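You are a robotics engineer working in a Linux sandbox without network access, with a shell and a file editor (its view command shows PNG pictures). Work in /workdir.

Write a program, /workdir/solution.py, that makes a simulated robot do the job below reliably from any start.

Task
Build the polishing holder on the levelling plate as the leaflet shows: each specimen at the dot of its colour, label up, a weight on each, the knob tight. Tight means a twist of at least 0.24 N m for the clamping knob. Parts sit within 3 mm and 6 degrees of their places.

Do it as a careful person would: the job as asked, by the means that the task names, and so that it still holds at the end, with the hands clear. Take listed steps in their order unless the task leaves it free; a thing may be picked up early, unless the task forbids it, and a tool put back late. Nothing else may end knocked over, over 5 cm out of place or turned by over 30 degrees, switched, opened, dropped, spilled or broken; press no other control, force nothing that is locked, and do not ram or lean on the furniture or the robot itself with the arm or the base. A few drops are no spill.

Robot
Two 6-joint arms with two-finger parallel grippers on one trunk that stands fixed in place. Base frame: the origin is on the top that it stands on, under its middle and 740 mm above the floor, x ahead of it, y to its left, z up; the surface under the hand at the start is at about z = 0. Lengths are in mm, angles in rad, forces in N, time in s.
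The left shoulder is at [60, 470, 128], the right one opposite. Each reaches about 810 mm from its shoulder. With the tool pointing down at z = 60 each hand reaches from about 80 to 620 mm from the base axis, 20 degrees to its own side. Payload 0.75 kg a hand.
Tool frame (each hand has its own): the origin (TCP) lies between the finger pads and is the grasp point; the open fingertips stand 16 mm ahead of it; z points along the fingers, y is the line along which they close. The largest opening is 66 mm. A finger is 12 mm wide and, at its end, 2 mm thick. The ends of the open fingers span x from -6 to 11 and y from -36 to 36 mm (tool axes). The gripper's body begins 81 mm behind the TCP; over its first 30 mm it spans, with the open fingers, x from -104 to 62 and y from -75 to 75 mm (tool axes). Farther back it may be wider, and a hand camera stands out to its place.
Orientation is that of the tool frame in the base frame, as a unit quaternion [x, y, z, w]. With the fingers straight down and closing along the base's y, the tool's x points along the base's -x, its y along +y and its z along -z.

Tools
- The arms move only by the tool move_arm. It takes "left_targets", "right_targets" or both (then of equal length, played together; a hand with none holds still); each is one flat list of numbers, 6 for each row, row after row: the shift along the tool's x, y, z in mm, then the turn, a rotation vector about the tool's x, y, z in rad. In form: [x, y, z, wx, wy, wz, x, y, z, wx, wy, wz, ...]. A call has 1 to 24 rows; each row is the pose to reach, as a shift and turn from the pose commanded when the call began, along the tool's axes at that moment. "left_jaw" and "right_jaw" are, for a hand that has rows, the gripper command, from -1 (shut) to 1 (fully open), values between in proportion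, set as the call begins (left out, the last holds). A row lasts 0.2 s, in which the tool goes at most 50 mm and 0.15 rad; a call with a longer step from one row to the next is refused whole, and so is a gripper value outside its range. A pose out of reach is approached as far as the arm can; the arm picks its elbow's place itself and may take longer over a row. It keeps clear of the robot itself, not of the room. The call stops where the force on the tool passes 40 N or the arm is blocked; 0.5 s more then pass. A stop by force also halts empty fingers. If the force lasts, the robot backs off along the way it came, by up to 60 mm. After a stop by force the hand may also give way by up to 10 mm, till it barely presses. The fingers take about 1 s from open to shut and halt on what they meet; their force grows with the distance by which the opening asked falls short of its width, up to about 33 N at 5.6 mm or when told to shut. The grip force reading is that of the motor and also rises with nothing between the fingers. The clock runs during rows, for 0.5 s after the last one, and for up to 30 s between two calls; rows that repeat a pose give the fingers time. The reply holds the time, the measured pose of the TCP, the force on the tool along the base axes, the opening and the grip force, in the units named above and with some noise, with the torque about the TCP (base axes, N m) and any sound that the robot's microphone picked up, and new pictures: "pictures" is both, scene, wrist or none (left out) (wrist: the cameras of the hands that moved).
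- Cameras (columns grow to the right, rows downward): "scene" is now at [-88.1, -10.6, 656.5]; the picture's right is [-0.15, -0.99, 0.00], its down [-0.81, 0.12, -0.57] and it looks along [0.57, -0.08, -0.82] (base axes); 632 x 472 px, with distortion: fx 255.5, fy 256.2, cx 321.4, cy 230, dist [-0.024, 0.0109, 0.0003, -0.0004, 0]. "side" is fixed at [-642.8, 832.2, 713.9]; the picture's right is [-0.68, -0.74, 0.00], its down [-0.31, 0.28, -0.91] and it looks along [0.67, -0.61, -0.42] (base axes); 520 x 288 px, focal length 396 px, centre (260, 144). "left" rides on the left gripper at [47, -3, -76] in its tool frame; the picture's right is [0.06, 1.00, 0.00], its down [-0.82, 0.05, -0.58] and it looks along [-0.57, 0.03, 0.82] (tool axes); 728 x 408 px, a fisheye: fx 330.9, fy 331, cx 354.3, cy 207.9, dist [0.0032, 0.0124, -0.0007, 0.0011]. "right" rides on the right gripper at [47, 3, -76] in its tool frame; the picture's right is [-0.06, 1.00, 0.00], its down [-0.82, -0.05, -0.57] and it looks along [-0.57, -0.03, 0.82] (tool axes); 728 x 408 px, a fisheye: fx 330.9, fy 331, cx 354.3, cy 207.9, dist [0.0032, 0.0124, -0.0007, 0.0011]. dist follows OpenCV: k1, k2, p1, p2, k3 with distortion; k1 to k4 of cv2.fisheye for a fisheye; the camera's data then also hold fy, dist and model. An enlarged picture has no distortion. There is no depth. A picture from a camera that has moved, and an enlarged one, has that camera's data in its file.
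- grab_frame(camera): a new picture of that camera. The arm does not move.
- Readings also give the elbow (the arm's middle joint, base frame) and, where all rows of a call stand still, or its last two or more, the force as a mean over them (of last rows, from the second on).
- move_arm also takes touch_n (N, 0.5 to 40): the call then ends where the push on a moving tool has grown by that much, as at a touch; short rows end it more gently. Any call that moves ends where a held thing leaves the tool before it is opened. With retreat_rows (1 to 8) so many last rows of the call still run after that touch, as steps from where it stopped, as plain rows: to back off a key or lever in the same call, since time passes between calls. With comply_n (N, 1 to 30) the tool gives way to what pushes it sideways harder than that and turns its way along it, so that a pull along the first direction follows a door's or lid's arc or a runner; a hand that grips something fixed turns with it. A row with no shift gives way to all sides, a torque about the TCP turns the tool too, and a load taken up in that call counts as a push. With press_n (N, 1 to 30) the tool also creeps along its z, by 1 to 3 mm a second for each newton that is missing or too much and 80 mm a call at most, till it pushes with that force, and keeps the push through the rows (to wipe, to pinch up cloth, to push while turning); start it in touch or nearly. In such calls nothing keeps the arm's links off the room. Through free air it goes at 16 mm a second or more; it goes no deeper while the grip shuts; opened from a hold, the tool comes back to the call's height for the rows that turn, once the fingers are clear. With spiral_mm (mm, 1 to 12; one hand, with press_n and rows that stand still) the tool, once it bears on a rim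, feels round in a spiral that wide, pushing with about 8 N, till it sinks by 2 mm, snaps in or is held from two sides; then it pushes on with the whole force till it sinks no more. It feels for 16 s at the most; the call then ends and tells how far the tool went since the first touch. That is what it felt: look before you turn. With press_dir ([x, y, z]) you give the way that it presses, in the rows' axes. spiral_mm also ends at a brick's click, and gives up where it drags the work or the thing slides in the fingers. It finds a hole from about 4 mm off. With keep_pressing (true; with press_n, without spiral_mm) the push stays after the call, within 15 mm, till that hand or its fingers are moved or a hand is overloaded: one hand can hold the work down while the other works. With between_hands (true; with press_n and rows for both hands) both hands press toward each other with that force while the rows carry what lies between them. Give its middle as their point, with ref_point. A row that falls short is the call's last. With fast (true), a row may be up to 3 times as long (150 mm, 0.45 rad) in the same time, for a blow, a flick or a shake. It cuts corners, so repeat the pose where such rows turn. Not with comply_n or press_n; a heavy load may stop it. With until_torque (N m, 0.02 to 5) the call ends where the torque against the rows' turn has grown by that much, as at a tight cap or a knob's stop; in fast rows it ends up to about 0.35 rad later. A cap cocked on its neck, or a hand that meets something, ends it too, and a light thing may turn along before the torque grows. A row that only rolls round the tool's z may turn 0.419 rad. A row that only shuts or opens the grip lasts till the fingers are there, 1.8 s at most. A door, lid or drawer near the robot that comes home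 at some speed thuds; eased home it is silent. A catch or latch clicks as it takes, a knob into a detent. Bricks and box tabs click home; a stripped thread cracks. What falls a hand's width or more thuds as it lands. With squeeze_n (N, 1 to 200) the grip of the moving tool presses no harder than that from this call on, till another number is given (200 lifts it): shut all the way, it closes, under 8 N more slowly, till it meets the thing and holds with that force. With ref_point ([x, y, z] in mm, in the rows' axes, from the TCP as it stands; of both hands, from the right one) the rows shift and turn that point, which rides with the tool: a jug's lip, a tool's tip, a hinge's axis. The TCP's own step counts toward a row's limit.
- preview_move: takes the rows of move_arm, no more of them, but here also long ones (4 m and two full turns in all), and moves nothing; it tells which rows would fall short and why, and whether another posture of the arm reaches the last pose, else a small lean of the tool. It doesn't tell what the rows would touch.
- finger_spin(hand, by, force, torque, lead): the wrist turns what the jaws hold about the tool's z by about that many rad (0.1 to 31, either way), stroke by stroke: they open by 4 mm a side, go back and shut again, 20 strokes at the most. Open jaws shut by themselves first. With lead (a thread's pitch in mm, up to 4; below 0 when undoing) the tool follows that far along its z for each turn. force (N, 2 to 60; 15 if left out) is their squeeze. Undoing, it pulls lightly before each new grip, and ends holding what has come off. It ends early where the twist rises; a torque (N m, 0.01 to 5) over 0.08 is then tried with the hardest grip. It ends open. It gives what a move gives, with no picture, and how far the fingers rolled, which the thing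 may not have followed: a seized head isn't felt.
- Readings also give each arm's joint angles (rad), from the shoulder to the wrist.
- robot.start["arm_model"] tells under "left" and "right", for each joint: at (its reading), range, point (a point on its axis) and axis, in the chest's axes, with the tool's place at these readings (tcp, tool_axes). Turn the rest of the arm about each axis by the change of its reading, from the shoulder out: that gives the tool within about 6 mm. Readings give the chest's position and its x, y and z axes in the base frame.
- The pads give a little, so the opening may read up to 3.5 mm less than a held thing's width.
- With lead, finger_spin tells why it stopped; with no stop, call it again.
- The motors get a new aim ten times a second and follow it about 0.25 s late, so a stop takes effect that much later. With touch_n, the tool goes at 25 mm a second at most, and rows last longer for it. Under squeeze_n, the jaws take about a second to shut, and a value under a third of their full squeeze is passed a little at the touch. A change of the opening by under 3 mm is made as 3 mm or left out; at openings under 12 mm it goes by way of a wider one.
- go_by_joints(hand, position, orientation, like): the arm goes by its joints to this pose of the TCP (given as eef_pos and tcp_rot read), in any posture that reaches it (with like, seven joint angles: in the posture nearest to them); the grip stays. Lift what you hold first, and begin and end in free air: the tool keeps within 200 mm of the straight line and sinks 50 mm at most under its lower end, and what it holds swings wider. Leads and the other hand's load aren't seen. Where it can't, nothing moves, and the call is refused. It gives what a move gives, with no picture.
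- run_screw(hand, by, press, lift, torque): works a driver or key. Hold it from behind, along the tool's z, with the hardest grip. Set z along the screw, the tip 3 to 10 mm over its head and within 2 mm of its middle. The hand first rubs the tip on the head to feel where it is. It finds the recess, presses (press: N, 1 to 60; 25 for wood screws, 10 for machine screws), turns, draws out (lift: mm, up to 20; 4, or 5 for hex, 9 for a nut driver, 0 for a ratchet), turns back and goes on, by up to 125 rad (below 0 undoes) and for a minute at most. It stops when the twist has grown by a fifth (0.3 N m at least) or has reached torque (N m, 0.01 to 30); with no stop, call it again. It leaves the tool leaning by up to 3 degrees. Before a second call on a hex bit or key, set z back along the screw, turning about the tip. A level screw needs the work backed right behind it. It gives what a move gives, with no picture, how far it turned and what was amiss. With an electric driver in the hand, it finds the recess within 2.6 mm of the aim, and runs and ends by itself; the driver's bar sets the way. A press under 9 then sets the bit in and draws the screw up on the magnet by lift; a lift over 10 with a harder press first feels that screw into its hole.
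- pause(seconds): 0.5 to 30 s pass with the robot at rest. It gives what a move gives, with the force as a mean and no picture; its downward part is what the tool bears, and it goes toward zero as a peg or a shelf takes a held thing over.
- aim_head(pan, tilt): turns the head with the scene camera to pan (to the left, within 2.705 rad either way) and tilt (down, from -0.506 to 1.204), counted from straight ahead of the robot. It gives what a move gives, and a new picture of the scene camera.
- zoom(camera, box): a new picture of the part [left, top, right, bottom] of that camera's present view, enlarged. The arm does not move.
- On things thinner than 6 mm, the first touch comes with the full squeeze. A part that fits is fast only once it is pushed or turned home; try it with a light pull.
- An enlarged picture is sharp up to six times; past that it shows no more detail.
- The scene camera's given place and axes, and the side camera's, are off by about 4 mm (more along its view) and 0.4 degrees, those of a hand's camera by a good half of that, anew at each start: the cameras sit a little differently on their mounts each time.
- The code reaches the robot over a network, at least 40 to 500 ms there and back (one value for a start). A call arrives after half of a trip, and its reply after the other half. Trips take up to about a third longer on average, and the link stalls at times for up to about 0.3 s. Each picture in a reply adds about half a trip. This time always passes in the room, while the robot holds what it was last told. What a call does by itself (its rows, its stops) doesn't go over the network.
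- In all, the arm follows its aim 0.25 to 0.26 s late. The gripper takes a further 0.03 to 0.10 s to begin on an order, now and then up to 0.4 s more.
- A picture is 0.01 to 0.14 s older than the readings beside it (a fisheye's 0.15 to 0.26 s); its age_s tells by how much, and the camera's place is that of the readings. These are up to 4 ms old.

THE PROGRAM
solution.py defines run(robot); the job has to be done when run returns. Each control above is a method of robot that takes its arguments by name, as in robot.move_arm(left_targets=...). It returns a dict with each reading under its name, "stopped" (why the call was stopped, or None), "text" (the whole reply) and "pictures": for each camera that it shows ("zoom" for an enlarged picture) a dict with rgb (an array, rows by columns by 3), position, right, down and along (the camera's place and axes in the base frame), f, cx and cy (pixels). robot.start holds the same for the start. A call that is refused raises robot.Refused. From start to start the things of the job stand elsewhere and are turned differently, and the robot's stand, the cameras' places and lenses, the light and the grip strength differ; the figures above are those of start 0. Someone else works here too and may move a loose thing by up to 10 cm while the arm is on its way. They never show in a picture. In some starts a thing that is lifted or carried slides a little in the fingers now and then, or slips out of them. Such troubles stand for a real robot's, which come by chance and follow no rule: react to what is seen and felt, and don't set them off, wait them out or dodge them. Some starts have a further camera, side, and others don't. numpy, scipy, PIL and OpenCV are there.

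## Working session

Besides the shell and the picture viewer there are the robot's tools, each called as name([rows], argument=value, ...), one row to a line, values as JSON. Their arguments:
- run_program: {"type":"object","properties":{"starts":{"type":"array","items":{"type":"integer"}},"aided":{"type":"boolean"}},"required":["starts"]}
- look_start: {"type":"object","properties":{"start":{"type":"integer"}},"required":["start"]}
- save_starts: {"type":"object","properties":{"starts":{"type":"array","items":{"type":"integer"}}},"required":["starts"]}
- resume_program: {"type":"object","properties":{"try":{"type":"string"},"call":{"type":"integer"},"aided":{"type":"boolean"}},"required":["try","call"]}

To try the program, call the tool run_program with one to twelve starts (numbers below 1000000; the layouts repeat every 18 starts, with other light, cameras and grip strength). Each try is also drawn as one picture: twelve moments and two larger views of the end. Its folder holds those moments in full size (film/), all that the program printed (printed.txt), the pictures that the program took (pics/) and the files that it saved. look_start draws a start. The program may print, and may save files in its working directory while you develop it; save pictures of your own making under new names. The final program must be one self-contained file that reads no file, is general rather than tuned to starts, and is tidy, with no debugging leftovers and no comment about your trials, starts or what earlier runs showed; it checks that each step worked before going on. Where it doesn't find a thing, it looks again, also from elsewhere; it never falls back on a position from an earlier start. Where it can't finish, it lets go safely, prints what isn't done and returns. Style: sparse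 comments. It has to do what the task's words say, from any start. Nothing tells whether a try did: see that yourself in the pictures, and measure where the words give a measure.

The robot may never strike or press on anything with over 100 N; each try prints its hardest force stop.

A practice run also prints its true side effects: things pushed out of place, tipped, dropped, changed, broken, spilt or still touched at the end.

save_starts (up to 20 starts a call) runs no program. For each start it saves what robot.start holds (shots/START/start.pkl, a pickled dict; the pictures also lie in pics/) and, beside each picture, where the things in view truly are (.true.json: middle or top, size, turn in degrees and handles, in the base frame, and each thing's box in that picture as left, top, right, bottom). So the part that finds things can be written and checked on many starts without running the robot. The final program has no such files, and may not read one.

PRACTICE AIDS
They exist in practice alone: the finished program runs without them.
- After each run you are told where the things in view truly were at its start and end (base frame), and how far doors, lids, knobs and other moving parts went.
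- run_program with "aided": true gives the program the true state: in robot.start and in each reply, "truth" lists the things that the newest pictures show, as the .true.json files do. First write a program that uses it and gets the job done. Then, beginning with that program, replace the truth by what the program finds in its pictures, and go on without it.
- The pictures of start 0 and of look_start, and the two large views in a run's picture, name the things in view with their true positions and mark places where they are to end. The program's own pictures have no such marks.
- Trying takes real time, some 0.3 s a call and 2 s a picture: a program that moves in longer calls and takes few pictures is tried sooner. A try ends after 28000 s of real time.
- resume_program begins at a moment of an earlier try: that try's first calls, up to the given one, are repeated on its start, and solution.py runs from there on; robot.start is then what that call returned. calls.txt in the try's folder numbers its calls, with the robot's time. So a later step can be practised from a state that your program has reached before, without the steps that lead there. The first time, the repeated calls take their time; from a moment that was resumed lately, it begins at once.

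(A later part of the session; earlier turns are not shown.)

```bash
cd /workdir && cat src/c_view.py src/d_arm.py
```

```text
# ---------------------------------------------------------------- pictures

# Ranges of hue, saturation and value, once the mat has been brought to MAT_COLOUR.
MAT_COLOUR = np.array([178.0, 205.0, 176.0])
COLOURS = [
    ("red", (340, 11), (0.45, 1), (0.12, 9)), ("orange", (11, 33), (0.4, 1), (0.15, 9)),
    ("yellow", (35, 78), (0.48, 1), (0.12, 9)), ("tan", (20, 68), (0.15, 0.48), (0.25, 9)),
    ("green", (110, 168), (0.42, 1), (0.12, 9)), ("blue", (212, 250), (0.45, 1), (0.15, 9)),
    ("black", (0, 360), (0, 0.6), (0, 0.3)), ("black", (0, 360), (0, 0.19), (0.3, 0.43)),
    ("white", (0, 360), (0, 0.1), (0.42, 9)), ("grey", (185, 250), (0.1, 0.3), (0.25, 0.68)),
    ("mat", (85, 145), (0.09, 0.25), (0.45, 9)),
]


def camera_pose(picture):
    axes = np.array([picture["right"], picture["down"], picture["along"]], float).T
    return frame(Rotation.from_matrix(axes).as_matrix(), picture["position"])


class View:
    """An enlarged picture with its camera's pose. doubt is the credit for a fit of the wrong colour."""

    def __init__(self, picture, pose, gain=1.0, doubt=0.15):
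        self.rgb = np.ascontiguousarray(picture["rgb"], np.uint8)
        self.place(pose)
        self.f, self.centre = picture["f"], np.array([picture["cx"], picture["cy"]]) - 0.5
        self.height, self.width = self.rgb.shape[:2]
        self.tone = cv2.GaussianBlur(16 * np.sqrt(self.rgb.astype(np.float32) + 8), (0, 0), 1.0)
        self.free = np.ones(self.rgb.shape[:2], np.uint8)
        self.gain, self.doubt, self.responses, self.masks = gain, doubt, {}, {}

    def place(self, pose):
        self.pose, self.eye = pose, pose[:3, 3]

    def project(self, points):
        local = (np.asarray(points, float) - self.eye) @ self.pose[:3, :3]
        return local[..., :2] / np.maximum(local[..., 2:], 1.0) * self.f + self.centre

    def ray(self, pixels):
        flat = (np.asarray(pixels, float) - self.centre) / self.f
        return np.concatenate([flat, np.ones_like(flat[..., :1])], -1) @ self.pose[:3, :3].T

    def on_level(self, pixels, z):
        way = self.ray(pixels)
        return self.eye + way * (z - self.eye[2]) / way[..., 2:]

    def scale(self, point):
        """Pixels to a millimetre at that point."""
        return self.f / max((point - self.eye) @ self.pose[:3, 2], 20.0)

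    def shows(self, pixels):
        u, v = np.round(np.moveaxis(pixels, -1, 0)).astype(int)
        inside = (u >= 3) & (v >= 3) & (u < self.width - 3) & (v < self.height - 3)
        return inside & (self.free[v * inside, u * inside] > 0)

    def share(self, points):
        return self.shows(self.project(points)).mean()

    def sample(self, image, pixels):
        grid = np.atleast_2d(pixels).astype(np.float32).reshape(len(pixels), -1, 2)
        values = cv2.remap(image, grid, None, cv2.INTER_LINEAR, borderMode=cv2.BORDER_REPLICATE)
        return values.reshape(pixels.shape[:-1] + image.shape[2:])

    def blank(self, mask, corners):
        """Clears a mask where a convex body shows."""
        hull = cv2.convexHull(np.clip(self.project(corners), -9000, 9000).astype(np.int32))
        cv2.fillConvexPoly(mask, hull, 0)
        cv2.polylines(mask, [hull], True, 0, 5)

    def cover(self, centres, radii):
        """Leaves out what some balls hide."""
        for centre, radius in zip(centres, radii):
            if (centre - self.eye) @ self.pose[:3, 2] > radius + 20:
                u, v = np.clip(self.project(centre), -9000, 9000)
                cv2.circle(self.free, (int(u), int(v)), int(radius * self.scale(centre)), 0, -1)

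    def labelled(self, pose):
        """Whether a specimen's upper face has print on it."""
        grid = np.mgrid[-7:7.1:0.7, -7:7.1:0.7, 12:13].reshape(3, -1).T
        values = np.log(self.sample(self.rgb, self.project(apply(pose, grid))) + 15.0)
        return np.ptp(np.percentile(values, [5, 95], axis=0), axis=0).max() > 0.35

    def typical(self, points):
        """The median colour at those of the points that are in view."""
        pixels = self.project(points)
        pixels = pixels[self.shows(pixels)]
        return np.median(self.sample(self.rgb, pixels), 0) + 1.0 if len(pixels) else np.ones(3)

    def mask(self, colour):
        if colour not in self.masks:
            even = cv2.blur(self.rgb, (3, 3)) * self.gain / 255
            hue, saturation, value = cv2.split(cv2.cvtColor(even.astype(np.float32), cv2.COLOR_RGB2HSV))
            self.masks[colour] = np.zeros_like(self.free)
            for (h0, h1), (s0, s1), (v0, v1) in (ranges for name, *ranges in COLOURS if name == colour):
                inside = (hue >= h0) & (hue <= h1) if h0 < h1 else (hue >= h0) | (hue <= h1)
                inside &= (saturation >= s0) & (saturation <= s1) & (value >= v0) & (value <= v1)
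                self.masks[colour] |= inside
        return self.masks[colour]

    def patches(self, colour, stroke):
        """The outlines of the patches of a colour, largest first, without thin strokes."""
        pen = np.ones((max(int(stroke), 2),) * 2, np.uint8)
        mask = cv2.morphologyEx(self.mask(colour) & self.free, cv2.MORPH_OPEN, pen)
        outlines = cv2.findContours(mask, cv2.RETR_EXTERNAL, cv2.CHAIN_APPROX_NONE)[0]
        return sorted(outlines, key=cv2.contourArea, reverse=True)

    def fill(self, points, colour):
        """The share of the points in view that show the colour."""
        pixels = self.project(points)
        pixels = pixels[self.shows(pixels)]
        return self.sample(self.mask(colour), pixels).mean() if len(pixels) > 5 else 0.0

    def spill(self, corners, colour):
        """The share of a line around a convex body that shows the colour."""
        hull = cv2.convexHull(self.project(corners).astype(np.float32))[:, 0]
        return self.sample(self.mask(colour), hull + 0.35 * (hull - hull.mean(0))).mean()

    def contour(self, shape, pose, others=()):
        """The shape's visible edge points, their pixels and their normals in the picture."""
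        points, tangents = shape.outline(local_to(pose, self.eye))
        points, tangents = apply(pose, points), tangents @ pose[:3, :3].T
        pixels = self.project(points)
        seen = self.shows(pixels) & unhidden(points, self.eye, others, 1.0)
        along = self.project(points + 0.1 * tangents) - pixels
        along /= np.maximum(norm(along, axis=1, keepdims=True), 1e-9)
        return points[seen], pixels[seen], (along[:, ::-1] * [1, -1])[seen]

    def edges(self, pixels, normals, reach):
        """For each pixel, the offset and strength of the likeliest edge along its normal."""
        step = max(0.5, reach / 16)
        gap = max(1, int(round(0.9 / step)))
        offsets = np.arange(-np.ceil(reach / step) - gap - 1, np.ceil(reach / step) + gap + 2) * step
        line = pixels[:, None] + offsets[:, None] * normals[:, None]
        along = (normals[:, ::-1] * [1, -1])[:, None]
        rows = [self.sample(self.tone, line + k * along) for k in (-2.5, 0, 2.5)]
        profile = sum(rows) / 3
        slope = norm(profile[:, 2 * gap:] - profile[:, :-2 * gap], axis=2)
        slant = norm(rows[2] - rows[0], axis=2)[:, gap:-gap]
        offsets = offsets[gap + 1:-gap - 1]
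        before, here, after = slope[:, :-2], slope[:, 1:-1], slope[:, 2:]
        peak = (here >= before) & (here >= after) & (here > 0.7 * slant[:, 1:-1])
        merit = peak * np.sqrt(here) * np.exp(-0.8 * (offsets / reach) ** 2)
        k = merit.argmax(1)
        a, b, c, good = (m[np.arange(len(k)), k] for m in (before, here, after, peak))
        fine = np.clip(0.5 * (a - c) / np.minimum(a - 2 * b + c, -1e-6), -0.5, 0.5)
        return offsets[k] + step * fine, b * good

    def shrunk(self, image, shrink):
        padded = np.pad(image.astype(np.float32), [(0, shrink)] * 2 + [(0, 0)] * (image.ndim - 2), "edge")
        return cv2.resize(padded, None, fx=1 / shrink, fy=1 / shrink, interpolation=cv2.INTER_AREA)

    def response(self, shrink):
        """How well an edge of each of eight directions shows, on a coarser grid."""
        if shrink not in self.responses:
            small = self.shrunk(self.tone, shrink)
            gx, gy = (cv2.Sobel(small, cv2.CV_32F, *d) / 4 for d in ((1, 0), (0, 1)))
            xx, xy, yy = (gx * gx).sum(2), (gx * gy).sum(2), (gy * gy).sum(2)
            maps = []
            for angle in np.arange(8) * np.pi / 8:
                c, s = np.cos(angle), np.sin(angle)
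                across = np.maximum(c * c * xx + 2 * c * s * xy + s * s * yy, 0)
                net = np.sqrt(across) - 1.5 * np.sqrt(np.maximum(xx + yy - across, 0)) - 2
                net = np.maximum(net, 0).astype(np.float32)
                maps.append(cv2.GaussianBlur(net / (net + 10), (0, 0), 0.8))
            self.responses[shrink] = maps
        return self.responses[shrink]


def mat_gain(view, plate):
    """The factors that undo the camera's colour cast, from the mat around the plate."""
    return MAT_COLOUR / view.typical(apply(plate, around(105, np.linspace(0, 6.2, 90), -12)))


class Fit:
    """A pose, with the share of the outline that the picture bears out."""

    def __init__(self, pose, support=0.0):
        self.pose, self.support = pose, support


def refine(view, shape, pose, reach, slack, others=()):
    """Moves the pose till the outline lies on the picture's edges.

    reach is how far off the outline may be (mm); slack is how far the pose may stray from the
    given one, in place (mm), tilt and heading (rad).
    """
    prior, stiffness = pose, 1 / np.repeat(slack, (3, 2, 1)) ** 2
    scale = view.scale(pose[:3, 3])
    finest = max(2.0, 0.5 * scale)
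    for span in np.geomspace(max(reach * scale, finest), finest, 5).tolist() + [finest] * 2:
        points, pixels, normals = view.contour(shape, pose, others)
        if len(points) < 12:
            return Fit(pose)
        offsets, strengths = view.edges(pixels, normals, span)
        trust = strengths ** 2 / (strengths ** 2 + 25)
        local = (points - view.eye) @ view.pose[:3, :3]
        pull = np.c_[normals, -(normals * local[:, :2]).sum(1) / local[:, 2]]
        pull = (pull * view.f / local[:, 2:]) @ view.pose[:3, :3].T
        jacobian = np.c_[pull, np.cross(points - pose[:3, 3], pull)]
        stray = difference(pose, prior)
        step = np.zeros(6)
        for softness in np.array([1.0, 0.5, 0.3, 0.2, 0.2]) * span:
            weights = trust / (1 + ((offsets - jacobian @ step) / softness) ** 2) ** 2 / span ** 2
            lhs = (jacobian.T * weights) @ jacobian + np.diag(stiffness)
            step = np.linalg.solve(lhs, jacobian.T @ (weights * offsets) - stiffness * stray)
        pose = advanced(pose, step)
    close = np.exp(-((offsets - jacobian @ step) / (0.5 * finest)) ** 2)
    whole = len(view.contour(shape, pose)[0]) if others else 0
    return Fit(pose, float(trust @ close / np.sqrt(len(points) * max(whole, len(points)))))


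def slide(view, shape, guesses, reach, others=(), colour=None, keep=3):
    """Slides each guess across the picture; returns those that then match it best."""
    scale = view.scale(guesses[0][:3, 3])
    shrink = max(1, int(round(scale * max(0.7, shape.radius / 70))))
    half = int(np.ceil(reach * scale / shrink))
    layers = view.response(shrink) + ([view.shrunk(view.mask(colour), shrink)] if colour else [])
    layers = [np.pad(layer, half + 1) for layer in layers]
    rows, columns = np.mgrid[-half:half + 1, -half:half + 1]
    nearness = 1 - 0.15 * (rows ** 2 + columns ** 2) / half ** 2

    def average(which, pixels):
        cells = np.round((pixels + 0.5) / shrink - 0.5).astype(int) + 1
        return sum(layers[k][v:v + 2 * half + 1, u:u + 2 * half + 1]
                   for k, (u, v) in zip(which, cells)) / max(len(cells), 1)

    found = []
    for pose in guesses:
        _, pixels, normals = view.contour(shape, pose, others)
        if len(pixels) < 12:
            continue
        directions = np.round(np.arctan2(normals[:, 1], normals[:, 0]) * 8 / np.pi).astype(int) % 8
        total = average(directions, pixels) * nearness * len(pixels) ** 0.3
        if colour:
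            flesh = apply(pose, shape.flesh[::2])
            flesh = view.project(flesh[unhidden(flesh, view.eye, others, -1)])
            total = total * (view.doubt + average([8] * len(flesh), flesh[view.shows(flesh)]))
        v, u = np.unravel_index(total.argmax(), total.shape)
        middle = pose[:3, 3]
        old = view.ray(view.project(middle))
        new = view.ray(view.project(middle) + shrink * np.array([u - half, v - half]))
        found.append((total.max(), shifted(pose, (new - old) * norm(middle - view.eye) / norm(old))))
    return [pose for _, pose in sorted(found, key=lambda f: -f[0])[:keep]]


def match(view, shape, guesses, reach, slack, others=(), colour=None):
    """The best fit near any of the guesses."""
    fits = [refine(view, shape, guess, max(2.0, shape.radius / 25), slack, others)
            for guess in slide(view, shape, guesses, reach, others, colour, 3 + len(guesses) // 12)]
    for fit in fits if colour else ():
        flesh = apply(fit.pose, shape.flesh)
        fit.support *= min(1.0, view.doubt + view.fill(flesh[unhidden(flesh, view.eye, others, -1)], colour))
    return max(fits, key=lambda fit: fit.support, default=Fit(guesses[0]))


def locate(view, shape, pose, reach, slack, others=(), colour=None, spins=(0.0,)):
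    """Finds a shape that is within about reach (mm) of the given pose."""
    way = unit(pose[:3, 3] - view.eye)
    stride = norm(pose[:3, 3] - view.eye) * max(0.02, 0.7 / shape.radius)
    count = int(min(reach, 1.5 * slack[0]) / stride + 0.5)
    guesses = [shifted(spun(pose, spin), way * stride * k)
               for k in range(-count, count + 1) for spin in spins]
    return match(view, shape, guesses, reach, slack, others, colour)


# ---------------------------------------------------------------- arms

JOINTS = [0, 1, 3, 4, 5, 6]
OPENING = 66.0


class Chain:
    """The kinematics of one arm: waist, shoulder, elbow and a ball wrist."""

    def __init__(self, model, chest):
        at, point = np.array(model["at"])[JOINTS], np.array(model["point"])[JOINTS]
        self.start, self.limits = at, np.array(model["range"])[JOINTS]
        self.sense = np.sign(model["axis"][0][2])
        self.shoulder = point[1] + np.round(chest, 0)
        upper = about_z(-self.sense * at[0]) @ (point[2] - point[1])
        self.upper, self.bend = norm(upper), np.arctan2(upper[0], upper[2]) - at[1]
        self.fore, self.hand = norm(point[4] - point[2]), norm(model["tcp"] - point[4])

    def pose(self, q):
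        waist = about_z(self.sense * q[0])
        fore = waist @ about_y(q[1] + q[2])
        tool = fore @ about_z(self.sense * q[3]) @ about_y(q[4]) @ about_z(self.sense * q[5])
        elbow = self.shoulder + self.upper * (waist @ about_y(q[1] + self.bend))[:, 2]
        return frame(tool, elbow + self.fore * fore[:, 2] + self.hand * tool[:, 2])

    def joints(self, pose):
        """The angles for a pose, with the elbow up; out of reach, the elbow comes out straight."""
        x, y, z = pose[:3, 3] - self.hand * pose[:3, 2] - self.shoulder
        waist, out = np.arctan2(y, x), np.hypot(x, y)
        cosine = (out ** 2 + z ** 2 - self.upper ** 2 - self.fore ** 2) / (2 * self.upper * self.fore)
        fold = np.arccos(np.clip(cosine, -1, 1))
        lean = np.arctan2(out, z) - np.arctan2(self.fore * np.sin(fold),
                                               self.upper + self.fore * np.cos(fold))
        wrist = (about_z(waist) @ about_y(lean + fold)).T @ pose[:3, :3]
        return np.array([self.sense * waist, lean - self.bend, fold + self.bend,
                         self.sense * np.arctan2(wrist[1, 2], wrist[0, 2]),
                         np.arccos(np.clip(wrist[2, 2], -1, 1)),
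                         self.sense * np.arctan2(wrist[2, 1], -wrist[2, 0])])

    def links(self, q):
        """Points along the upper arm and the forearm."""
        tool = self.pose(q)
        elbow = self.shoulder + self.upper * (about_z(self.sense * q[0]) @ about_y(q[1] + self.bend))[:, 2]
        wrist = tool[:3, 3] - self.hand * tool[:3, 2]
        return np.vstack([np.linspace(self.shoulder, elbow, 8), np.linspace(elbow, wrist, 8)])

    def jacobian(self, q):
        here = self.pose(q)
        return np.array([difference(self.pose(q + step), here) for step in 1e-5 * np.eye(6)]).T / 1e-5

    def friction(self, q):
        """The usual lag of each joint (rad); the shoulder's grows with the weight that it bears."""
        out = norm((self.pose(q)[:3, 3] - self.shoulder)[:2])
        return np.array([2.2, 2.5 + 0.0235 * out, 7.5, 2.0, 2.5, 1.8]) / 1000

    def room(self, q):
        """How far (rad) the joints are from their ends and from a straight elbow or wrist."""
        ends = np.minimum(q - self.limits[:, 0], self.limits[:, 1] - q).min()
        return min(ends, q[2] - self.bend - 0.3, q[4] - 0.2, 2.2 - abs(q[3]))


class Arm:
    """One arm. Its poses are true ones: the readings, corrected by what its camera has seen."""

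    def __init__(self, link, side):
        start = link.robot.start
        self.link, self.side = link, side
        self.chain = Chain(start["arm_model"][side], start["chest position"])
        self.take_reading(start)
        self.command = self.chain.pose(self.read)
        self.mount = inv(self.command) @ camera_pose(start["pictures"][side])
        self.error = np.zeros(9)
        self.doubt = np.diag(np.square([0.02, 0.02, 0.02, 0.04, 0.04, 0.04, 4, 4, 2]))
        self.drag = Drag()
        self.drag_before_stop = self.drag.state.copy()
        link.arms.append(self)

    def pose_at(self, read):
        return shifted(self.chain.pose(read + self.error[:6]), self.error[6:])

    @property
    def pose(self):
        return self.pose_at(self.read)

    @property
    def rolled(self):
        return self.chain.sense * self.read[5]

    def joints(self, pose):
        return self.chain.joints(shifted(pose, -self.error[6:])) - self.error[:6]

    def correct(self, true_pose):
        """Takes in a sighted pose of the tool (a Kalman step on joint and base offsets)."""
        self.doubt += np.diag(np.square([0.002, 0.003, 0.003, 0.002, 0.003, 0.002, 0.7, 0.7, 0.7]))
        noise = np.diag(np.square([0.2, 0.2, 0.2, 0.002, 0.002, 0.002]))
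        before = self.error
        for _ in range(3):
            slope = np.c_[self.chain.jacobian(self.read + self.error[:6]), np.eye(6)[:, :3]]
            gain = self.doubt @ slope.T @ inv(slope @ self.doubt @ slope.T + noise)
            miss = difference(true_pose, self.pose) + slope @ (self.error - before)
            self.error = before + gain @ miss
        self.doubt -= gain @ slope @ self.doubt

    def take_reading(self, reply):
        """The joint readings are coarse; the position reading sharpens them."""
        q = np.array(reply[self.side + "_joint angles"])[JOINTS]
        rest = reply[self.side + "_eef_pos"] - self.chain.pose(q)[:3, 3]
        self.read = q + np.linalg.pinv(self.chain.jacobian(q)[:3], rcond=0.05) @ rest
        self.width = reply[self.side + "_width"]
        self.twist = -self.chain.pose(self.read)[:3, 2] @ reply[self.side + "_torque"]

    def play(self, rows, **options):
        """One call's rows, given as poses relative to the command; false after a stop on torque."""
        targets = [float(v) for row in rows for v in np.r_[row[:3, 3], turn_vector(row[:3, :3])]]
        reply = self.link.call("move_arm", **{self.side + "_targets": targets}, **options)
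        self.command = self.command @ rows[-1]
        stop = reply["stopped"] or "out of reach" * ("out of reach" in reply["text"])
        if stop:
            self.command = self.chain.pose(self.read)
            self.drag.forget()
            if self.drag_before_stop is None:
                self.drag_before_stop = self.drag.state.copy()
            if "until_torque" not in options or "torque grew" not in stop:
                raise Failed(f"the {self.side} arm stopped: {stop}")
        return not stop

    def restate(self):
        """At the start and after a stop the robot's command is known only roughly; this sets it."""
        if self.drag_before_stop is None:
            return
        q = self.read + self.drag_before_stop[:, 0]
        pose = self.chain.pose(q)
        reply = self.link.call("go_by_joints", hand=self.side, position=pose[:3, 3].tolist(),
                               orientation=Rotation.from_matrix(pose[:3, :3]).as_quat().tolist(),
                               like=np.insert(q, 2, 0).tolist())
        self.command = pose
        self.drag.forget()
        if not reply["stopped"]:
            self.drag.state, self.drag_before_stop = self.drag_before_stop, None

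    def roll(self, by, pace=0.4, **options):
        """Turns the last joint alone, clockwise for a hand that points down."""
        angles = np.r_[np.linspace(0, by, int(abs(by) / pace) + 2), by]
        for first in range(0, len(angles) - 1, 24):
            rows = [frame(about_z(angle - angles[first])) for angle in angles[first + 1:first + 25]]
            if not self.play(rows, **options):
                return False
        return True

    def send(self, commands, **options):
        """Plays commanded poses as rows."""
        poses = []
        for pose in commands:
            last = poses[-1] if poses else self.command
            step = difference(pose, last)
            count = int(max(norm(step[:3]) / 48, norm(step[3:]) / 0.145)) + 1
            poses += [advanced(last, step * k / count) for k in range(1, count + 1)]
        for first in range(0, len(poses), 24):
            self.play([inv(self.command) @ pose for pose in poses[first:first + 24]], **options)

    def follow(self, path, free=True, **options):
        """Goes through joint angles, leading each joint by its drag."""
        before, path = self.read, np.array(path)
        push, commands = np.zeros(6), []
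        for q, step in zip(path, np.diff(np.vstack([before, path]), axis=0)):
            push = np.where(abs(step) > 0.0007 / np.sqrt(len(path)), np.sign(step), push)
            slope = push * self.chain.friction(q)
            commands.append(q + self.drag.lead(slope))
        self.send([self.chain.pose(q) for q in commands + commands[-1:]], **options)
        trace("follow", self.side, self.pose_at(path[-1]), self.pose, self.drag.state.copy())
        if free:
            self.drag.learn(slope, path[-1] - self.read, self.read - before)


class Drag:
    """Learns how far each soft joint trails its command: a sag plus a multiple of its friction."""

    NOISE = np.array([1, 3, 4, 1.5, 3, 1.5]) / 1000

    def __init__(self):
        self.state = np.tile([0.0, 1.0], (6, 1))
        self.doubt = np.tile(np.diag([0.01 ** 2, 0.25 ** 2]), (6, 1, 1))

    def forget(self):
        self.doubt[:, 0, 0] += 0.01 ** 2

    def lead(self, friction):
        return self.state[:, 0] + self.state[:, 1] * friction

    def learn(self, friction, short, moved):
        self.doubt += np.diag([0.0006 ** 2 + (0.01 * min(norm(moved), 1)) ** 2, 0.03 ** 2])
        for j in np.flatnonzero(friction):
            if abs(moved[j]) > 0.001 or short[j] * np.sign(friction[j]) > 0.0007:
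                slope = np.array([1, friction[j]])
                gain = self.doubt[j] @ slope / (slope @ self.doubt[j] @ slope + self.NOISE[j] ** 2)
                self.state[j] += gain * np.clip(short[j], -0.03, 0.03)
                self.doubt[j] -= np.outer(gain, slope @ self.doubt[j])
        self.state[:, 1] = np.clip(self.state[:, 1], 0.3, 2.5)


class Link:
    """The way to the robot; it hands each reply's readings to the arms."""

    def __init__(self, robot):
        self.robot, self.arms = robot, []

    def call(self, name, **arguments):
        try:
            reply = getattr(self.robot, name)(**arguments)
        except self.robot.Refused as refusal:
            raise Failed(f"{name} was refused: {refusal}") from refusal
        if "left_eef_pos" in reply:
            for arm in self.arms:
                arm.take_reading(reply)
        trace("call", name, arguments, reply)
        return reply
```

```bash
cd /workdir && cat src/e_bench.py src/f_plan.py
```

```text
# ---------------------------------------------------------------- the bench

def stances(*leans):
    """Orientations for pairs of a lean (degrees) and a number of headings."""
    return [about_z(2 * np.pi * k / count) @ about_y(np.radians(lean))
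            for lean, count in leans for k in range(count)]


class Kind:
    """What the parts of one sort have in common.

    width is where the fingers take it; pinch is how far up its axis, from its top side and from
    its under side; seat is the height of its middle over the plate when built in; entry is how
    far over the seat it meets what guides it; hover is how far over it it can move sideways.
    """

    def __init__(self, name, shape, colour, width, pinch, seat, entry, hover):
        self.name, self.shape, self.colour, self.width, self.pinch = name, shape, colour, width, pinch
        self.seat, self.entry, self.hover = seat, entry, hover
        self.wide = shape.radius > 50
        self.spins = SIXTHS if self.wide else np.radians(np.arange(0, 360, 15))


SPECIMEN_DISC = Kind("specimen disc", DISC, "white", 32, (7, 7), 12, 57, 85)
SPACER_RING = Kind("spacer ring", RING, "orange", 34, (3, -3), 30, 33, 60)
GUIDE_DISC = Kind("guide disc", GUIDE, "tan", 32, (6, 6), 47, 21, 50)
CLAMPING_KNOB = Kind("clamping knob", KNOB, "black", 34, (1, 1), 74.5, 5.3, 25)
LOAD_WEIGHT = Kind("load weight", WEIGHT, "yellow", 24, (12, 6), 47, 20, 62)
SPECIMENS = [Kind(colour + " specimen", SPECIMEN, colour, 32, (7.5, -5), 12, 10, 40)
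             for colour in ("green", "black", "yellow", "red", "blue", "white")]
DOT_COLOURS = {"green": (60, 165, 95), "black": (45, 48, 52), "yellow": (215, 195, 50),
               "red": (185, 60, 58), "blue": (55, 90, 200), "white": (220, 225, 225)}
SEEN = 0.28
KNOB_HOME = 67.0


class Part:
    def __init__(self, kind):
        self.kind = kind
        self.pose = None
        self.seat = None
        self.tried = []


def levelled(pose):
    """The same round thing, with its y axis level."""
    x, y, _ = pose[:3, 2]
    return frame(about_z(np.arctan2(y, x)) @ about_y(tilt(pose)), pose[:3, 3])


def gaps(points, obstacles):
    """From each point to the nearest of some posed shapes, as far as that is near."""
    least = np.full(len(points), 200.0)
    for shape, pose in obstacles:
        local = local_to(pose, points)
        if (local ** 2).sum(1).min() < (shape.size + 75) ** 2:
            least = np.minimum(least, shape.distance(local))
    return least


def count_near(pose, poses):
    return sum(norm((pose - other)[:3, 3]) < 25 for other in poses)


class Bench:
    """Where things are. A built-in part has a seat, its pose on the plate."""

    TABLE = Block(820, 1280, 100), frame(None, (325, 0, -50))
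    ROBOT = [(Shape([(0, 0, 56, 0, 48), (0, 0, 44, 0, 110)]), frame()),
             (Shape([(0, 0, 32, 0, 600)]), frame(about_y(-0.33), (0, 0, 90)))] + [
             (Shape([(0, 0, 116, 0, 20), (0, 0, 75, 0, 150)]), frame(None, (60, y, 0)))
             for y in (470, -470)]

    def __init__(self):
        kinds = [SPECIMEN_DISC, *SPECIMENS, SPACER_RING, GUIDE_DISC, CLAMPING_KNOB] + [LOAD_WEIGHT] * 6
        self.parts = [Part(kind) for kind in kinds]
        self.plate = self.mat = None
        self.racks, self.leaflet, self.dots = [], [], {}
        self.failures, self.mirages = [], []
        self.guide, self.knob = self.parts[8:10]
        self.tight = False

    def loose(self):
        return [part for part in self.parts if part.seat is None]

    def exposed(self):
        """The small parts that are built in, and neither covered nor caught by the thread."""
        parts = self.parts[1:8] if self.guide.seat is None else self.parts[9:]
        return [part for part in parts if part.seat is not None
                and (part is not self.knob or part.seat[2, 3] > CLAMPING_KNOB.seat - 2)]

    def place_of(self, part):
        return part.pose if part.seat is None else self.plate @ part.seat

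    def things(self, *but):
        """The plate and the parts, as posed shapes."""
        return [(PLATE, self.plate)] + [(part.kind.shape, self.place_of(part)) for part in self.parts
                                        if part not in but and self.place_of(part) is not None]

    def fixed(self):
        """The racks, and the holder as far as it is built."""
        return self.racks + self.things(*self.loose())

    def vacant(self, pose, *but):
        return all(norm((pose - other)[:3, 3]) > 17 for _, other in self.things(*but))

    def on_holder(self, part):
        return norm((part.pose - self.plate)[:2, 3]) < PLATE.radius + part.kind.shape.radius

    def obstacles(self, *but):
        return [self.TABLE, self.mat] + self.ROBOT + self.racks + self.leaflet + self.things(*but)

    def top(self):
        """The highest built-in disc, else the plate."""
        discs = [(part.kind.shape, self.place_of(part)) for part in self.parts
                 if part.kind.wide and part.seat is not None]
        return discs[-1] if discs else (PLATE, self.plate)

    def landmarks(self):
        """The top disc with what stands firm on it, and what else on the holder may hide them."""
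        top, firm = self.top(), (WEIGHT, KNOB) if self.tight else ()
        built = self.things(*self.loose())
        return ([top] + [thing for thing in built if thing[0] in firm],
                [thing for thing in built if thing[0] not in (top[0], *firm)])

    def seats(self, kind):
        """The free places for a kind; the holes of the top disc say exactly where."""
        if kind in SPECIMENS:
            angles = [self.dots[kind.colour]]
        elif kind is LOAD_WEIGHT:
            angles = SIXTHS
        else:
            return [shifted(self.plate, UP * kind.seat)]
        holes = apply(self.top()[1], around(PITCH_RADIUS, np.array(angles)))
        holes[:, 2] = self.plate[2, 3] + kind.seat
        taken = [self.place_of(part)[:3, 3] for part in self.parts if part.seat is not None]
        return [frame(self.plate[:3, :3], hole) for hole in holes
                if norm(taken - hole, axis=1).min() > 10]

    def gap_under(self, shape, pose):
        """How far the shape could sink onto the table, the mat or the holder."""
        points = apply(pose, shape.skin)
        ground = np.zeros(len(points))
        for base, place in (self.mat, (PLATE, self.plate), self.top()):
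            top = place[2, 3] + base.level
            under = np.c_[points[:, :2], np.full(len(points), top - 3)]
            ground[base.distance(local_to(place, under)) < 0] = top
        return (points[:, 2] - ground).min()

    def rested(self, view, shape, pose):
        """Moves the pose along the line of sight till the shape rests on something."""
        way = pose[:3, 3] - view.eye
        for _ in range(2):
            pose = shifted(pose, -way / min(way[2], -0.2 * norm(way)) * self.gap_under(shape, pose))
        return pose

    def read_dots(self, view):
        colours = np.array([view.typical(apply(self.plate, around(3, SIXTHS) + dot)) * view.gain
                            for dot in around(DOT_RADIUS, SIXTHS)])
        wanted = np.array(list(DOT_COLOURS.values()))
        misfit = norm(np.log(wanted[:, None]) - np.log(colours), axis=2)
        self.dots = dict(zip(DOT_COLOURS, SIXTHS[linear_sum_assignment(misfit)[1]]))

    def find_fixtures(self, view):
        """The mat and the leaflet behind it."""
        stroke = 4 * view.scale(self.plate[:3, 3])
        edge = np.vstack([patch[:, 0] for patch in view.patches("mat", stroke)
                          if cv2.contourArea(patch) > 80 * stroke ** 2])
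        edge = view.on_level(edge, MAT_HEIGHT)[:, :2].astype(np.float32)
        middle, sides, degrees = cv2.minAreaRect(edge[norm(edge - self.plate[:2, 3], axis=1) < 480])
        self.mat = Block(*sides, 2 * MAT_HEIGHT), frame(about_z(np.radians(degrees)), (*middle, 0))
        self.racks, self.leaflet = [], []
        for patch in view.patches("white", 1)[:3]:
            foot = view.on_level(patch[:, 0], 0)
            front = foot[foot[:, 0] < foot[:, 0].min() + 25]
            if np.ptp(front[:, 1]) > 200 and front[:, 0].min() > self.plate[0, 3]:
                pose = frame(about_y(0.47), (np.median(front[:, 0]) - 3, front[:, 1].mean(), 0))
                board = Block(30, np.ptp(front[:, 1]) + 16, 700), pose @ frame(None, (15, 0, 0))
                self.leaflet.append(board)

    def find_racks(self, view, close_up):
        """Finds the racks on the mat; close_up gives an enlarged view of some points."""
        mat, place = self.mat
        beside = np.ones_like(view.free)
        view.blank(beside, apply(place, mat.skin))
        view.mask("grey")[beside > 0] = 0
        view.blank(view.mask("grey"), apply(self.plate, PLATE.skin))
        guesses = [spun(shifted(place, UP * MAT_HEIGHT), spin) for spin in (0, np.pi / 2)]
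        for _ in range(4):
            fit = match(view, RACK, guesses, mat.half.max(), (3, 0.01, 0.1), colour="grey")
            pose = self.rested(view, RACK, fit.pose)
            near = close_up(apply(pose, RACK.skin * (4, 1.4, 1)))
            for shape, known in self.racks:
                near.blank(near.mask("grey"), apply(known, shape.skin))
            fit = locate(near, RACK, pose, 40, (2, 0.01, 0.1), colour="grey")
            if fit.support > 0.2:
                self.racks.append((RACK, self.rested(near, RACK, fit.pose)))
            view.blank(view.mask("grey"), apply(fit.pose, RACK.skin))

    def detect(self, view, only=None):
        """The loose parts that the view shows, as (kind, fit); only limits them to one colour."""
        kinds = list(dict.fromkeys(part.kind for part in self.loose()))
        built = [(part.kind.shape, self.place_of(part)) for part in self.parts
                 if part.seat is not None and not part.kind.wide]
        stroke = 2.5 * view.f / view.eye[2]
        found = []
        for colour in [only] if only else dict.fromkeys(kind.colour for kind in kinds):
            patches = cv2.drawContours(np.zeros_like(view.free), view.patches(colour, stroke), -1, 1, -1)
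            for shape, pose in built + self.racks * (colour == "black"):
                view.blank(patches, apply(pose, shape.skin))
            for _ in range(14):
                _, depth, _, pixel = cv2.minMaxLoc(cv2.distanceTransform(patches, cv2.DIST_L2, 5))
                if depth < 2 * stroke:
                    break
                spot = self.spot_at(view, pixel)
                fits = [(kind, self.identify(view, kind, spot)) for kind in kinds
                        if kind.colour == colour and 0.35 < depth / view.scale(spot) / kind.shape.radius < 2.1
                        and self.open_table(view, spot)]
                for kind, fit in fits if colour == "black" else ():
                    insert = apply(fit.pose, around(5.2, np.arange(20) * np.pi / 10, kind.shape.level))
                    fit.support *= 1 if (view.fill(insert, "yellow") > 0.2) == (kind is CLAMPING_KNOB) else 0.7
                kind, fit = max(fits, key=lambda pair: pair[1].support, default=(None, Fit(None)))
                if fit.support > SEEN and view.share(apply(fit.pose, kind.shape.skin)) > 0.7:
                    view.blank(patches, apply(fit.pose, kind.shape.skin))
                    if abs(self.gap_under(kind.shape, fit.pose)) < 9 or not kind.wide:
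                        fit.pose = self.rested(view, kind.shape, fit.pose)
                    found.append((kind, fit))
                if fits:
                    cv2.circle(patches, pixel, int(depth) + 2, 0, -1)
                else:
                    cv2.floodFill(patches, None, pixel, 0)
        return found

    def spot_at(self, view, pixel):
        """Where a part is that shows at the pixel: on the holder, else on the table."""
        shape, pose = self.top()
        level = pose[2, 3] + shape.level
        over = norm((view.on_level(pixel, level + 4) - pose[:3, 3])[:2]) < shape.radius
        return view.on_level(pixel, level + 12 if over else 20)

    def open_table(self, view, spot):
        """Whether the spot is on the table, and not behind the robot or the leaflet."""
        table, pose = self.TABLE
        return ((spot - view.eye) @ view.pose[:3, 2] > 0
                and (abs(local_to(pose, spot)) < table.half)[:2].all()
                and unhidden(spot[None], view.eye, self.ROBOT + self.leaflet, -8)[0])

    def identify(self, view, kind, spot):
        """The best fit of a kind at the spot. It takes good evidence to call a part propped up."""
        shape = kind.shape
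        others = [(other, pose) for other, pose in self.fixed() if norm(pose[:3, 3] - spot) < other.size + 130]

        def attempt(rotations, sway, guesses=()):
            resting = [self.rested(view, shape, frame(r, spot - r @ shape.bulk)) for r in rotations]
            return match(view, shape, [*resting, *guesses], 0.4 * shape.radius + 10, (8, sway, 0.3),
                         others, kind.colour)

        if kind.wide:
            fit = attempt([about_z(spin) for spin in ONE_SIXTH], 0.25)
            if fit.support < 0.55:
                rough = attempt(stances((0, 1), (12, 6), (24, 10), (36, 12)), 0.25).pose
                propped = locate(view, shape, rough, 30, (25, 0.15, 0.3), others, kind.colour, ONE_SIXTH)
                fit = propped if propped.support > fit.support + 0.06 else fit
            return fit
        holes = apply(self.plate, around(PITCH_RADIUS, SIXTHS, kind.seat))
        sunk = [frame(None, hole) for hole in holes if norm((hole - spot)[:2]) < 30]
        fit = attempt(stances((0, 1), (90, 14), (180, 1)), 0.05, sunk)
        if fit.support < 0.7:
            propped = attempt(stances((25, 8), (60, 10), (120, 10), (155, 8)), 0.25)
            fit = propped if propped.support > fit.support + 0.06 else fit
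        if kind.colour not in ("black", "white"):
            fit.support *= min(1.0, 1.2 - view.spill(apply(fit.pose, shape.skin), kind.colour))
        fit.pose = levelled(self.righted(view, kind, fit.pose))
        return fit

    def righted(self, view, kind, pose):
        """Tells a part's top from its bottom where its outline does not."""
        over = pose @ frame(about_y(np.pi))
        if kind in SPECIMENS:
            near, far = (pose, over) if local_to(pose, view.eye)[2] > 0 else (over, pose)
            return near if view.labelled(near) else far
        return over if kind is SPACER_RING and pose[2, 2] < 0 else pose

    def credit(self, fit):
        """A sighting counts less far from the mat, and where a close look has shown nothing."""
        off_mat = gaps(fit.pose[None, :3, 3], [self.mat])[0]
        return fit.support - 0.001 * off_mat - 0.15 * count_near(fit.pose, self.mirages)

    def take_stock(self, sightings):
        """Gives each loose part the best free sighting of its kind, or else of its colour."""
        for part in self.loose():
            part.pose = None
        sightings = sorted((pair for pair in sightings if self.credit(pair[1]) > 0.18),
                           key=lambda pair: -self.credit(pair[1]))
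        for key in (lambda kind: kind, lambda kind: kind.colour):
            for kind, fit in sightings:
                waiting = [part for part in self.loose() if part.pose is None
                           and key(part.kind) == key(kind) and part.kind.wide == kind.wide]
                if waiting and self.vacant(fit.pose):
                    waiting[0].pose = fit.pose

    def sits(self, view, part, goal):
        """The part's pose, if the view shows it sitting at the goal."""
        kind = part.kind
        fit = locate(view, kind.shape, goal, 10, (6, 0.08, 0.1), self.things(part), kind.colour)
        toward, off = unit(view.eye - goal[:3, 3]), (fit.pose - goal)[:3, 3]
        trace("check", kind.name, np.r_[off, norm(np.cross(off, toward)), off @ toward, np.degrees(tilt(fit.pose))], fit.support)
        play = 1.7 if kind is LOAD_WEIGHT else 1.0
        good = norm(np.cross(off, toward)) < 2.8 * play and tilt(fit.pose) < 0.1 * play and -8 < off @ toward < 5
        if good and fit.support > SEEN and (kind not in SPECIMENS or view.labelled(fit.pose)):
            return fit.pose
        return None

    def seat(self, part, goal, seen):
        """Notes the part as built in; a disc has some play on the post."""
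        askew = wrap(heading(seen) - heading(self.plate), np.pi / 3) * part.kind.wide
        part.seat = frame(about_z(askew), local_to(self.plate, goal[:3, 3]))


# ---------------------------------------------------------------- planning

DOWN = np.diag([-1.0, 1.0, -1.0])
LEANS = sorted({sign * lean for lean in (0, 12, 24, 36, 44, 52, 70, 90, 110, 128, 136, 144, 156, 168, 180)
                for sign in (-1, 1)} - {-180})
LOOSE, SNUG, APPROACH = 10.0, 6.0, 65.0
REGRASP_COST = 5.0


class Grip:
    """The tool's pose on a part, the part's width between the fingers, and a cost for awkwardness."""

    def __init__(self, pose, width, cost):
        self.pose, self.width, self.cost = pose, width, cost


def side_grip(kind, lean=0, spin=0.0, shy=0.0):
    """Across the part's axis, leaning from it by so many degrees, and shy of the full depth."""
    pad = np.array([0.0 if kind is CLAMPING_KNOB else 3.0, 0.0, 10.0 + shy])
    pinch = frame(about_z(spin) @ about_y(np.radians(lean)), UP * kind.pinch[abs(lean) > 90])
    return Grip(pinch @ frame(DOWN, -DOWN @ pad), kind.width, shy)


def end_grip(kind, side):
    rotation = np.array([[0.0, 0, 1], [side, 0, 0], [0, side, 0]])
    return Grip(frame(rotation, -rotation @ (3, 0, 11)), np.ptp(kind.shape.solids[:, 3:]), 2.0)


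def usual_grips(kind):
    if kind.wide:
        return [side_grip(kind, lean, spin) for lean in LEANS if abs(lean) <= 36 for spin in SIXTHS[:3] / 3]
    return [side_grip(kind, lean) for lean in LEANS]


def awkward_grips(kind):
    """For a small part that lies close to something."""
    ends = [end_grip(kind, side) for side in (-1, 1) if kind.shape in (SPECIMEN, WEIGHT)]
    return ends + [side_grip(kind, lean, shy=2.5) for lean in LEANS if not kind.wide]


def backed(tool, distance):
    return shifted(tool, -distance * tool[:3, 2])


class Planner:
    """Chooses the hand and the grip for a part, and a stop on the way where one grip won't do.

    A way is a hand with a grip. A table gives, for each way that works at a pose of the part,
    its cost and the pose of the part, turned about its axis as suits that way best.
    """

    def __init__(self, bench, part, hands, grips, spare_grips=()):
        self.bench, self.part, self.kind = bench, part, part.kind
        self.hands, self.grips, self.spare_grips = hands, grips, spare_grips
        self.goal = self.stops = None

    def table(self, poses, purpose):
        obstacles = self.bench.obstacles(self.part)
        poses = [spun(pose, spin) for pose in poses for spin in self.kind.spins]
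        table = {}
        for way in product(self.hands, self.grips):
            hand, grip = way
            options = [(grip.cost + self.strain(hand, pose @ grip.pose, purpose), pose) for pose in poses]
            for cost, pose in sorted(options, key=lambda option: option[0]):
                least = table.get(way, (np.inf,))[0]
                if cost >= least:
                    break
                cost += self.crowding(grip.width + SNUG, pose @ grip.pose, obstacles)
                if cost < least:
                    table[way] = cost, pose
        return table

    def strain(self, hand, tool, purpose):
        """What it costs the arm to work with this pose of the tool."""
        if tool[2, 2] > -0.5 or abs(tool[2, 1]) > 0.6:
            return np.inf
        q = hand.joints(tool)
        above = [shifted(tool, UP * (self.kind.hover if purpose == "build" else 45))]
        above += [backed(tool, APPROACH)] * (purpose != "build")
        room = hand.chain.room(q)
        room = min(room, min(hand.chain.room(hand.joints(pose)) for pose in above) + 0.1) if room > 0 else 0
        if room < 0.1:
            return np.inf
        cost = (5 * max(0.5 - room, 0)) ** 2 + 0.04 * (q[3] ** 2 + q[5] ** 2)
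        cost += 4 * (1 + tool[2, 2]) + 4 * tool[2, 1] ** 2
        if purpose == "take":
            cost += 0.03 * norm(q - hand.read) ** 2
            cost += 2 * sum(norm(difference(tool, tried)[3:]) < 0.4 for tried in self.part.tried)
        if purpose == "build" and not self.kind.wide:
            cost += (max(local_to(tool, self.bench.top()[1][:3, 3])[0] + 10, 0) / 40) ** 2
        return cost

    @staticmethod
    def crowding(opening, tool, obstacles):
        """What it costs to come so near to other things; nearness to what is below counts less."""
        gripper = gripper_at(opening)
        poses = tool, shifted(tool, UP * 8), backed(tool, 30)
        points = np.vstack([apply(pose, gripper.points) for pose in poses])
        plain, *others = (gaps(points, obstacles).reshape(3, -1) - gripper.margins).min(1)
        if min(plain, *others) < -3:
            return np.inf
        return (max(3 - plain, 0) / 1.5) ** 2 + (max(11 - min(others), 0) / 6) ** 2

    def choose(self):
        """The best way, the part's poses before and after the move, and whether that seats it."""
        self.goal = self.goal or self.table(self.bench.seats(self.kind), "build")
        taking = self.table([self.part.pose], "take")
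        routes = {way: (cost, pose, True) for way, (cost, pose) in self.goal.items()}

        def cheapest(table):
            return min(((table[way][0] + routes[way][0], way) for way in table if way in routes),
                       key=lambda pair: pair[0], default=(np.inf, None))

        if taking and cheapest(taking)[0] > REGRASP_COST + 1:
            self.stops = self.stops or [self.table([pose], "stop") for pose in self.free_places()]
            for stop in self.stops * 2:
                rest = cheapest(stop)[0] + REGRASP_COST
                for way, (cost, pose) in stop.items():
                    if cost + rest < routes.get(way, (np.inf,))[0]:
                        routes[way] = cost + rest, pose, False
        cost, way = cheapest(taking)
        if self.spare_grips and (way is None or taking[way][0] > 6):
            self.grips, self.spare_grips = self.grips + self.spare_grips, ()
            self.goal = self.stops = None
            return self.choose()
        if way is None:
            raise Failed(f"no way to take the {self.kind.name}")
        trace("plan", self.kind.name, way[0].side, f"{180 - np.degrees(tilt(way[1].pose)):.0f}/{way[1].cost}", cost, taking[way][0], routes[way])
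        return way, taking[way][1], *routes[way][1:]

    def free_places(self, upright=False):
        """Poses in which the part can rest in the open, upright or lying."""
        bench, shape = self.bench, self.kind.shape
        mat, place = bench.mat
        spots = np.mgrid[110:470:20, -330:331:20, 8:9].reshape(3, -1).T.astype(float)
        edge = abs(abs(local_to(place, spots))[:, :2] - mat.half[:2]).min(1)
        room = gaps(spots, bench.ROBOT + bench.racks + bench.leaflet + bench.things(self.part))
        room = (room - shape.size) * (edge > shape.size + 8)
        stretch = np.max([norm(spots - hand.chain.shoulder, axis=1) for hand in self.hands], 0)
        merit = np.minimum(room, 50) - 0.25 * np.maximum(stretch - 540, 0)
        chosen = []
        for k in np.argsort(-merit):
            if room[k] > 15 and all(norm(spots[k] - other) > 85 for other in chosen):
                chosen.append(spots[k])
        rotations = stances((0, 1)) * (upright or self.kind is not LOAD_WEIGHT)
        if not self.kind.wide and (upright or self.kind is LOAD_WEIGHT or tilt(self.part.pose) > 0.8):
            rotations += stances((90, 8))
        poses = [frame(rotation, spot) for spot in chosen[:6] for rotation in rotations]
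        return [shifted(pose, -UP * bench.gap_under(shape, pose)) for pose in poses]
```

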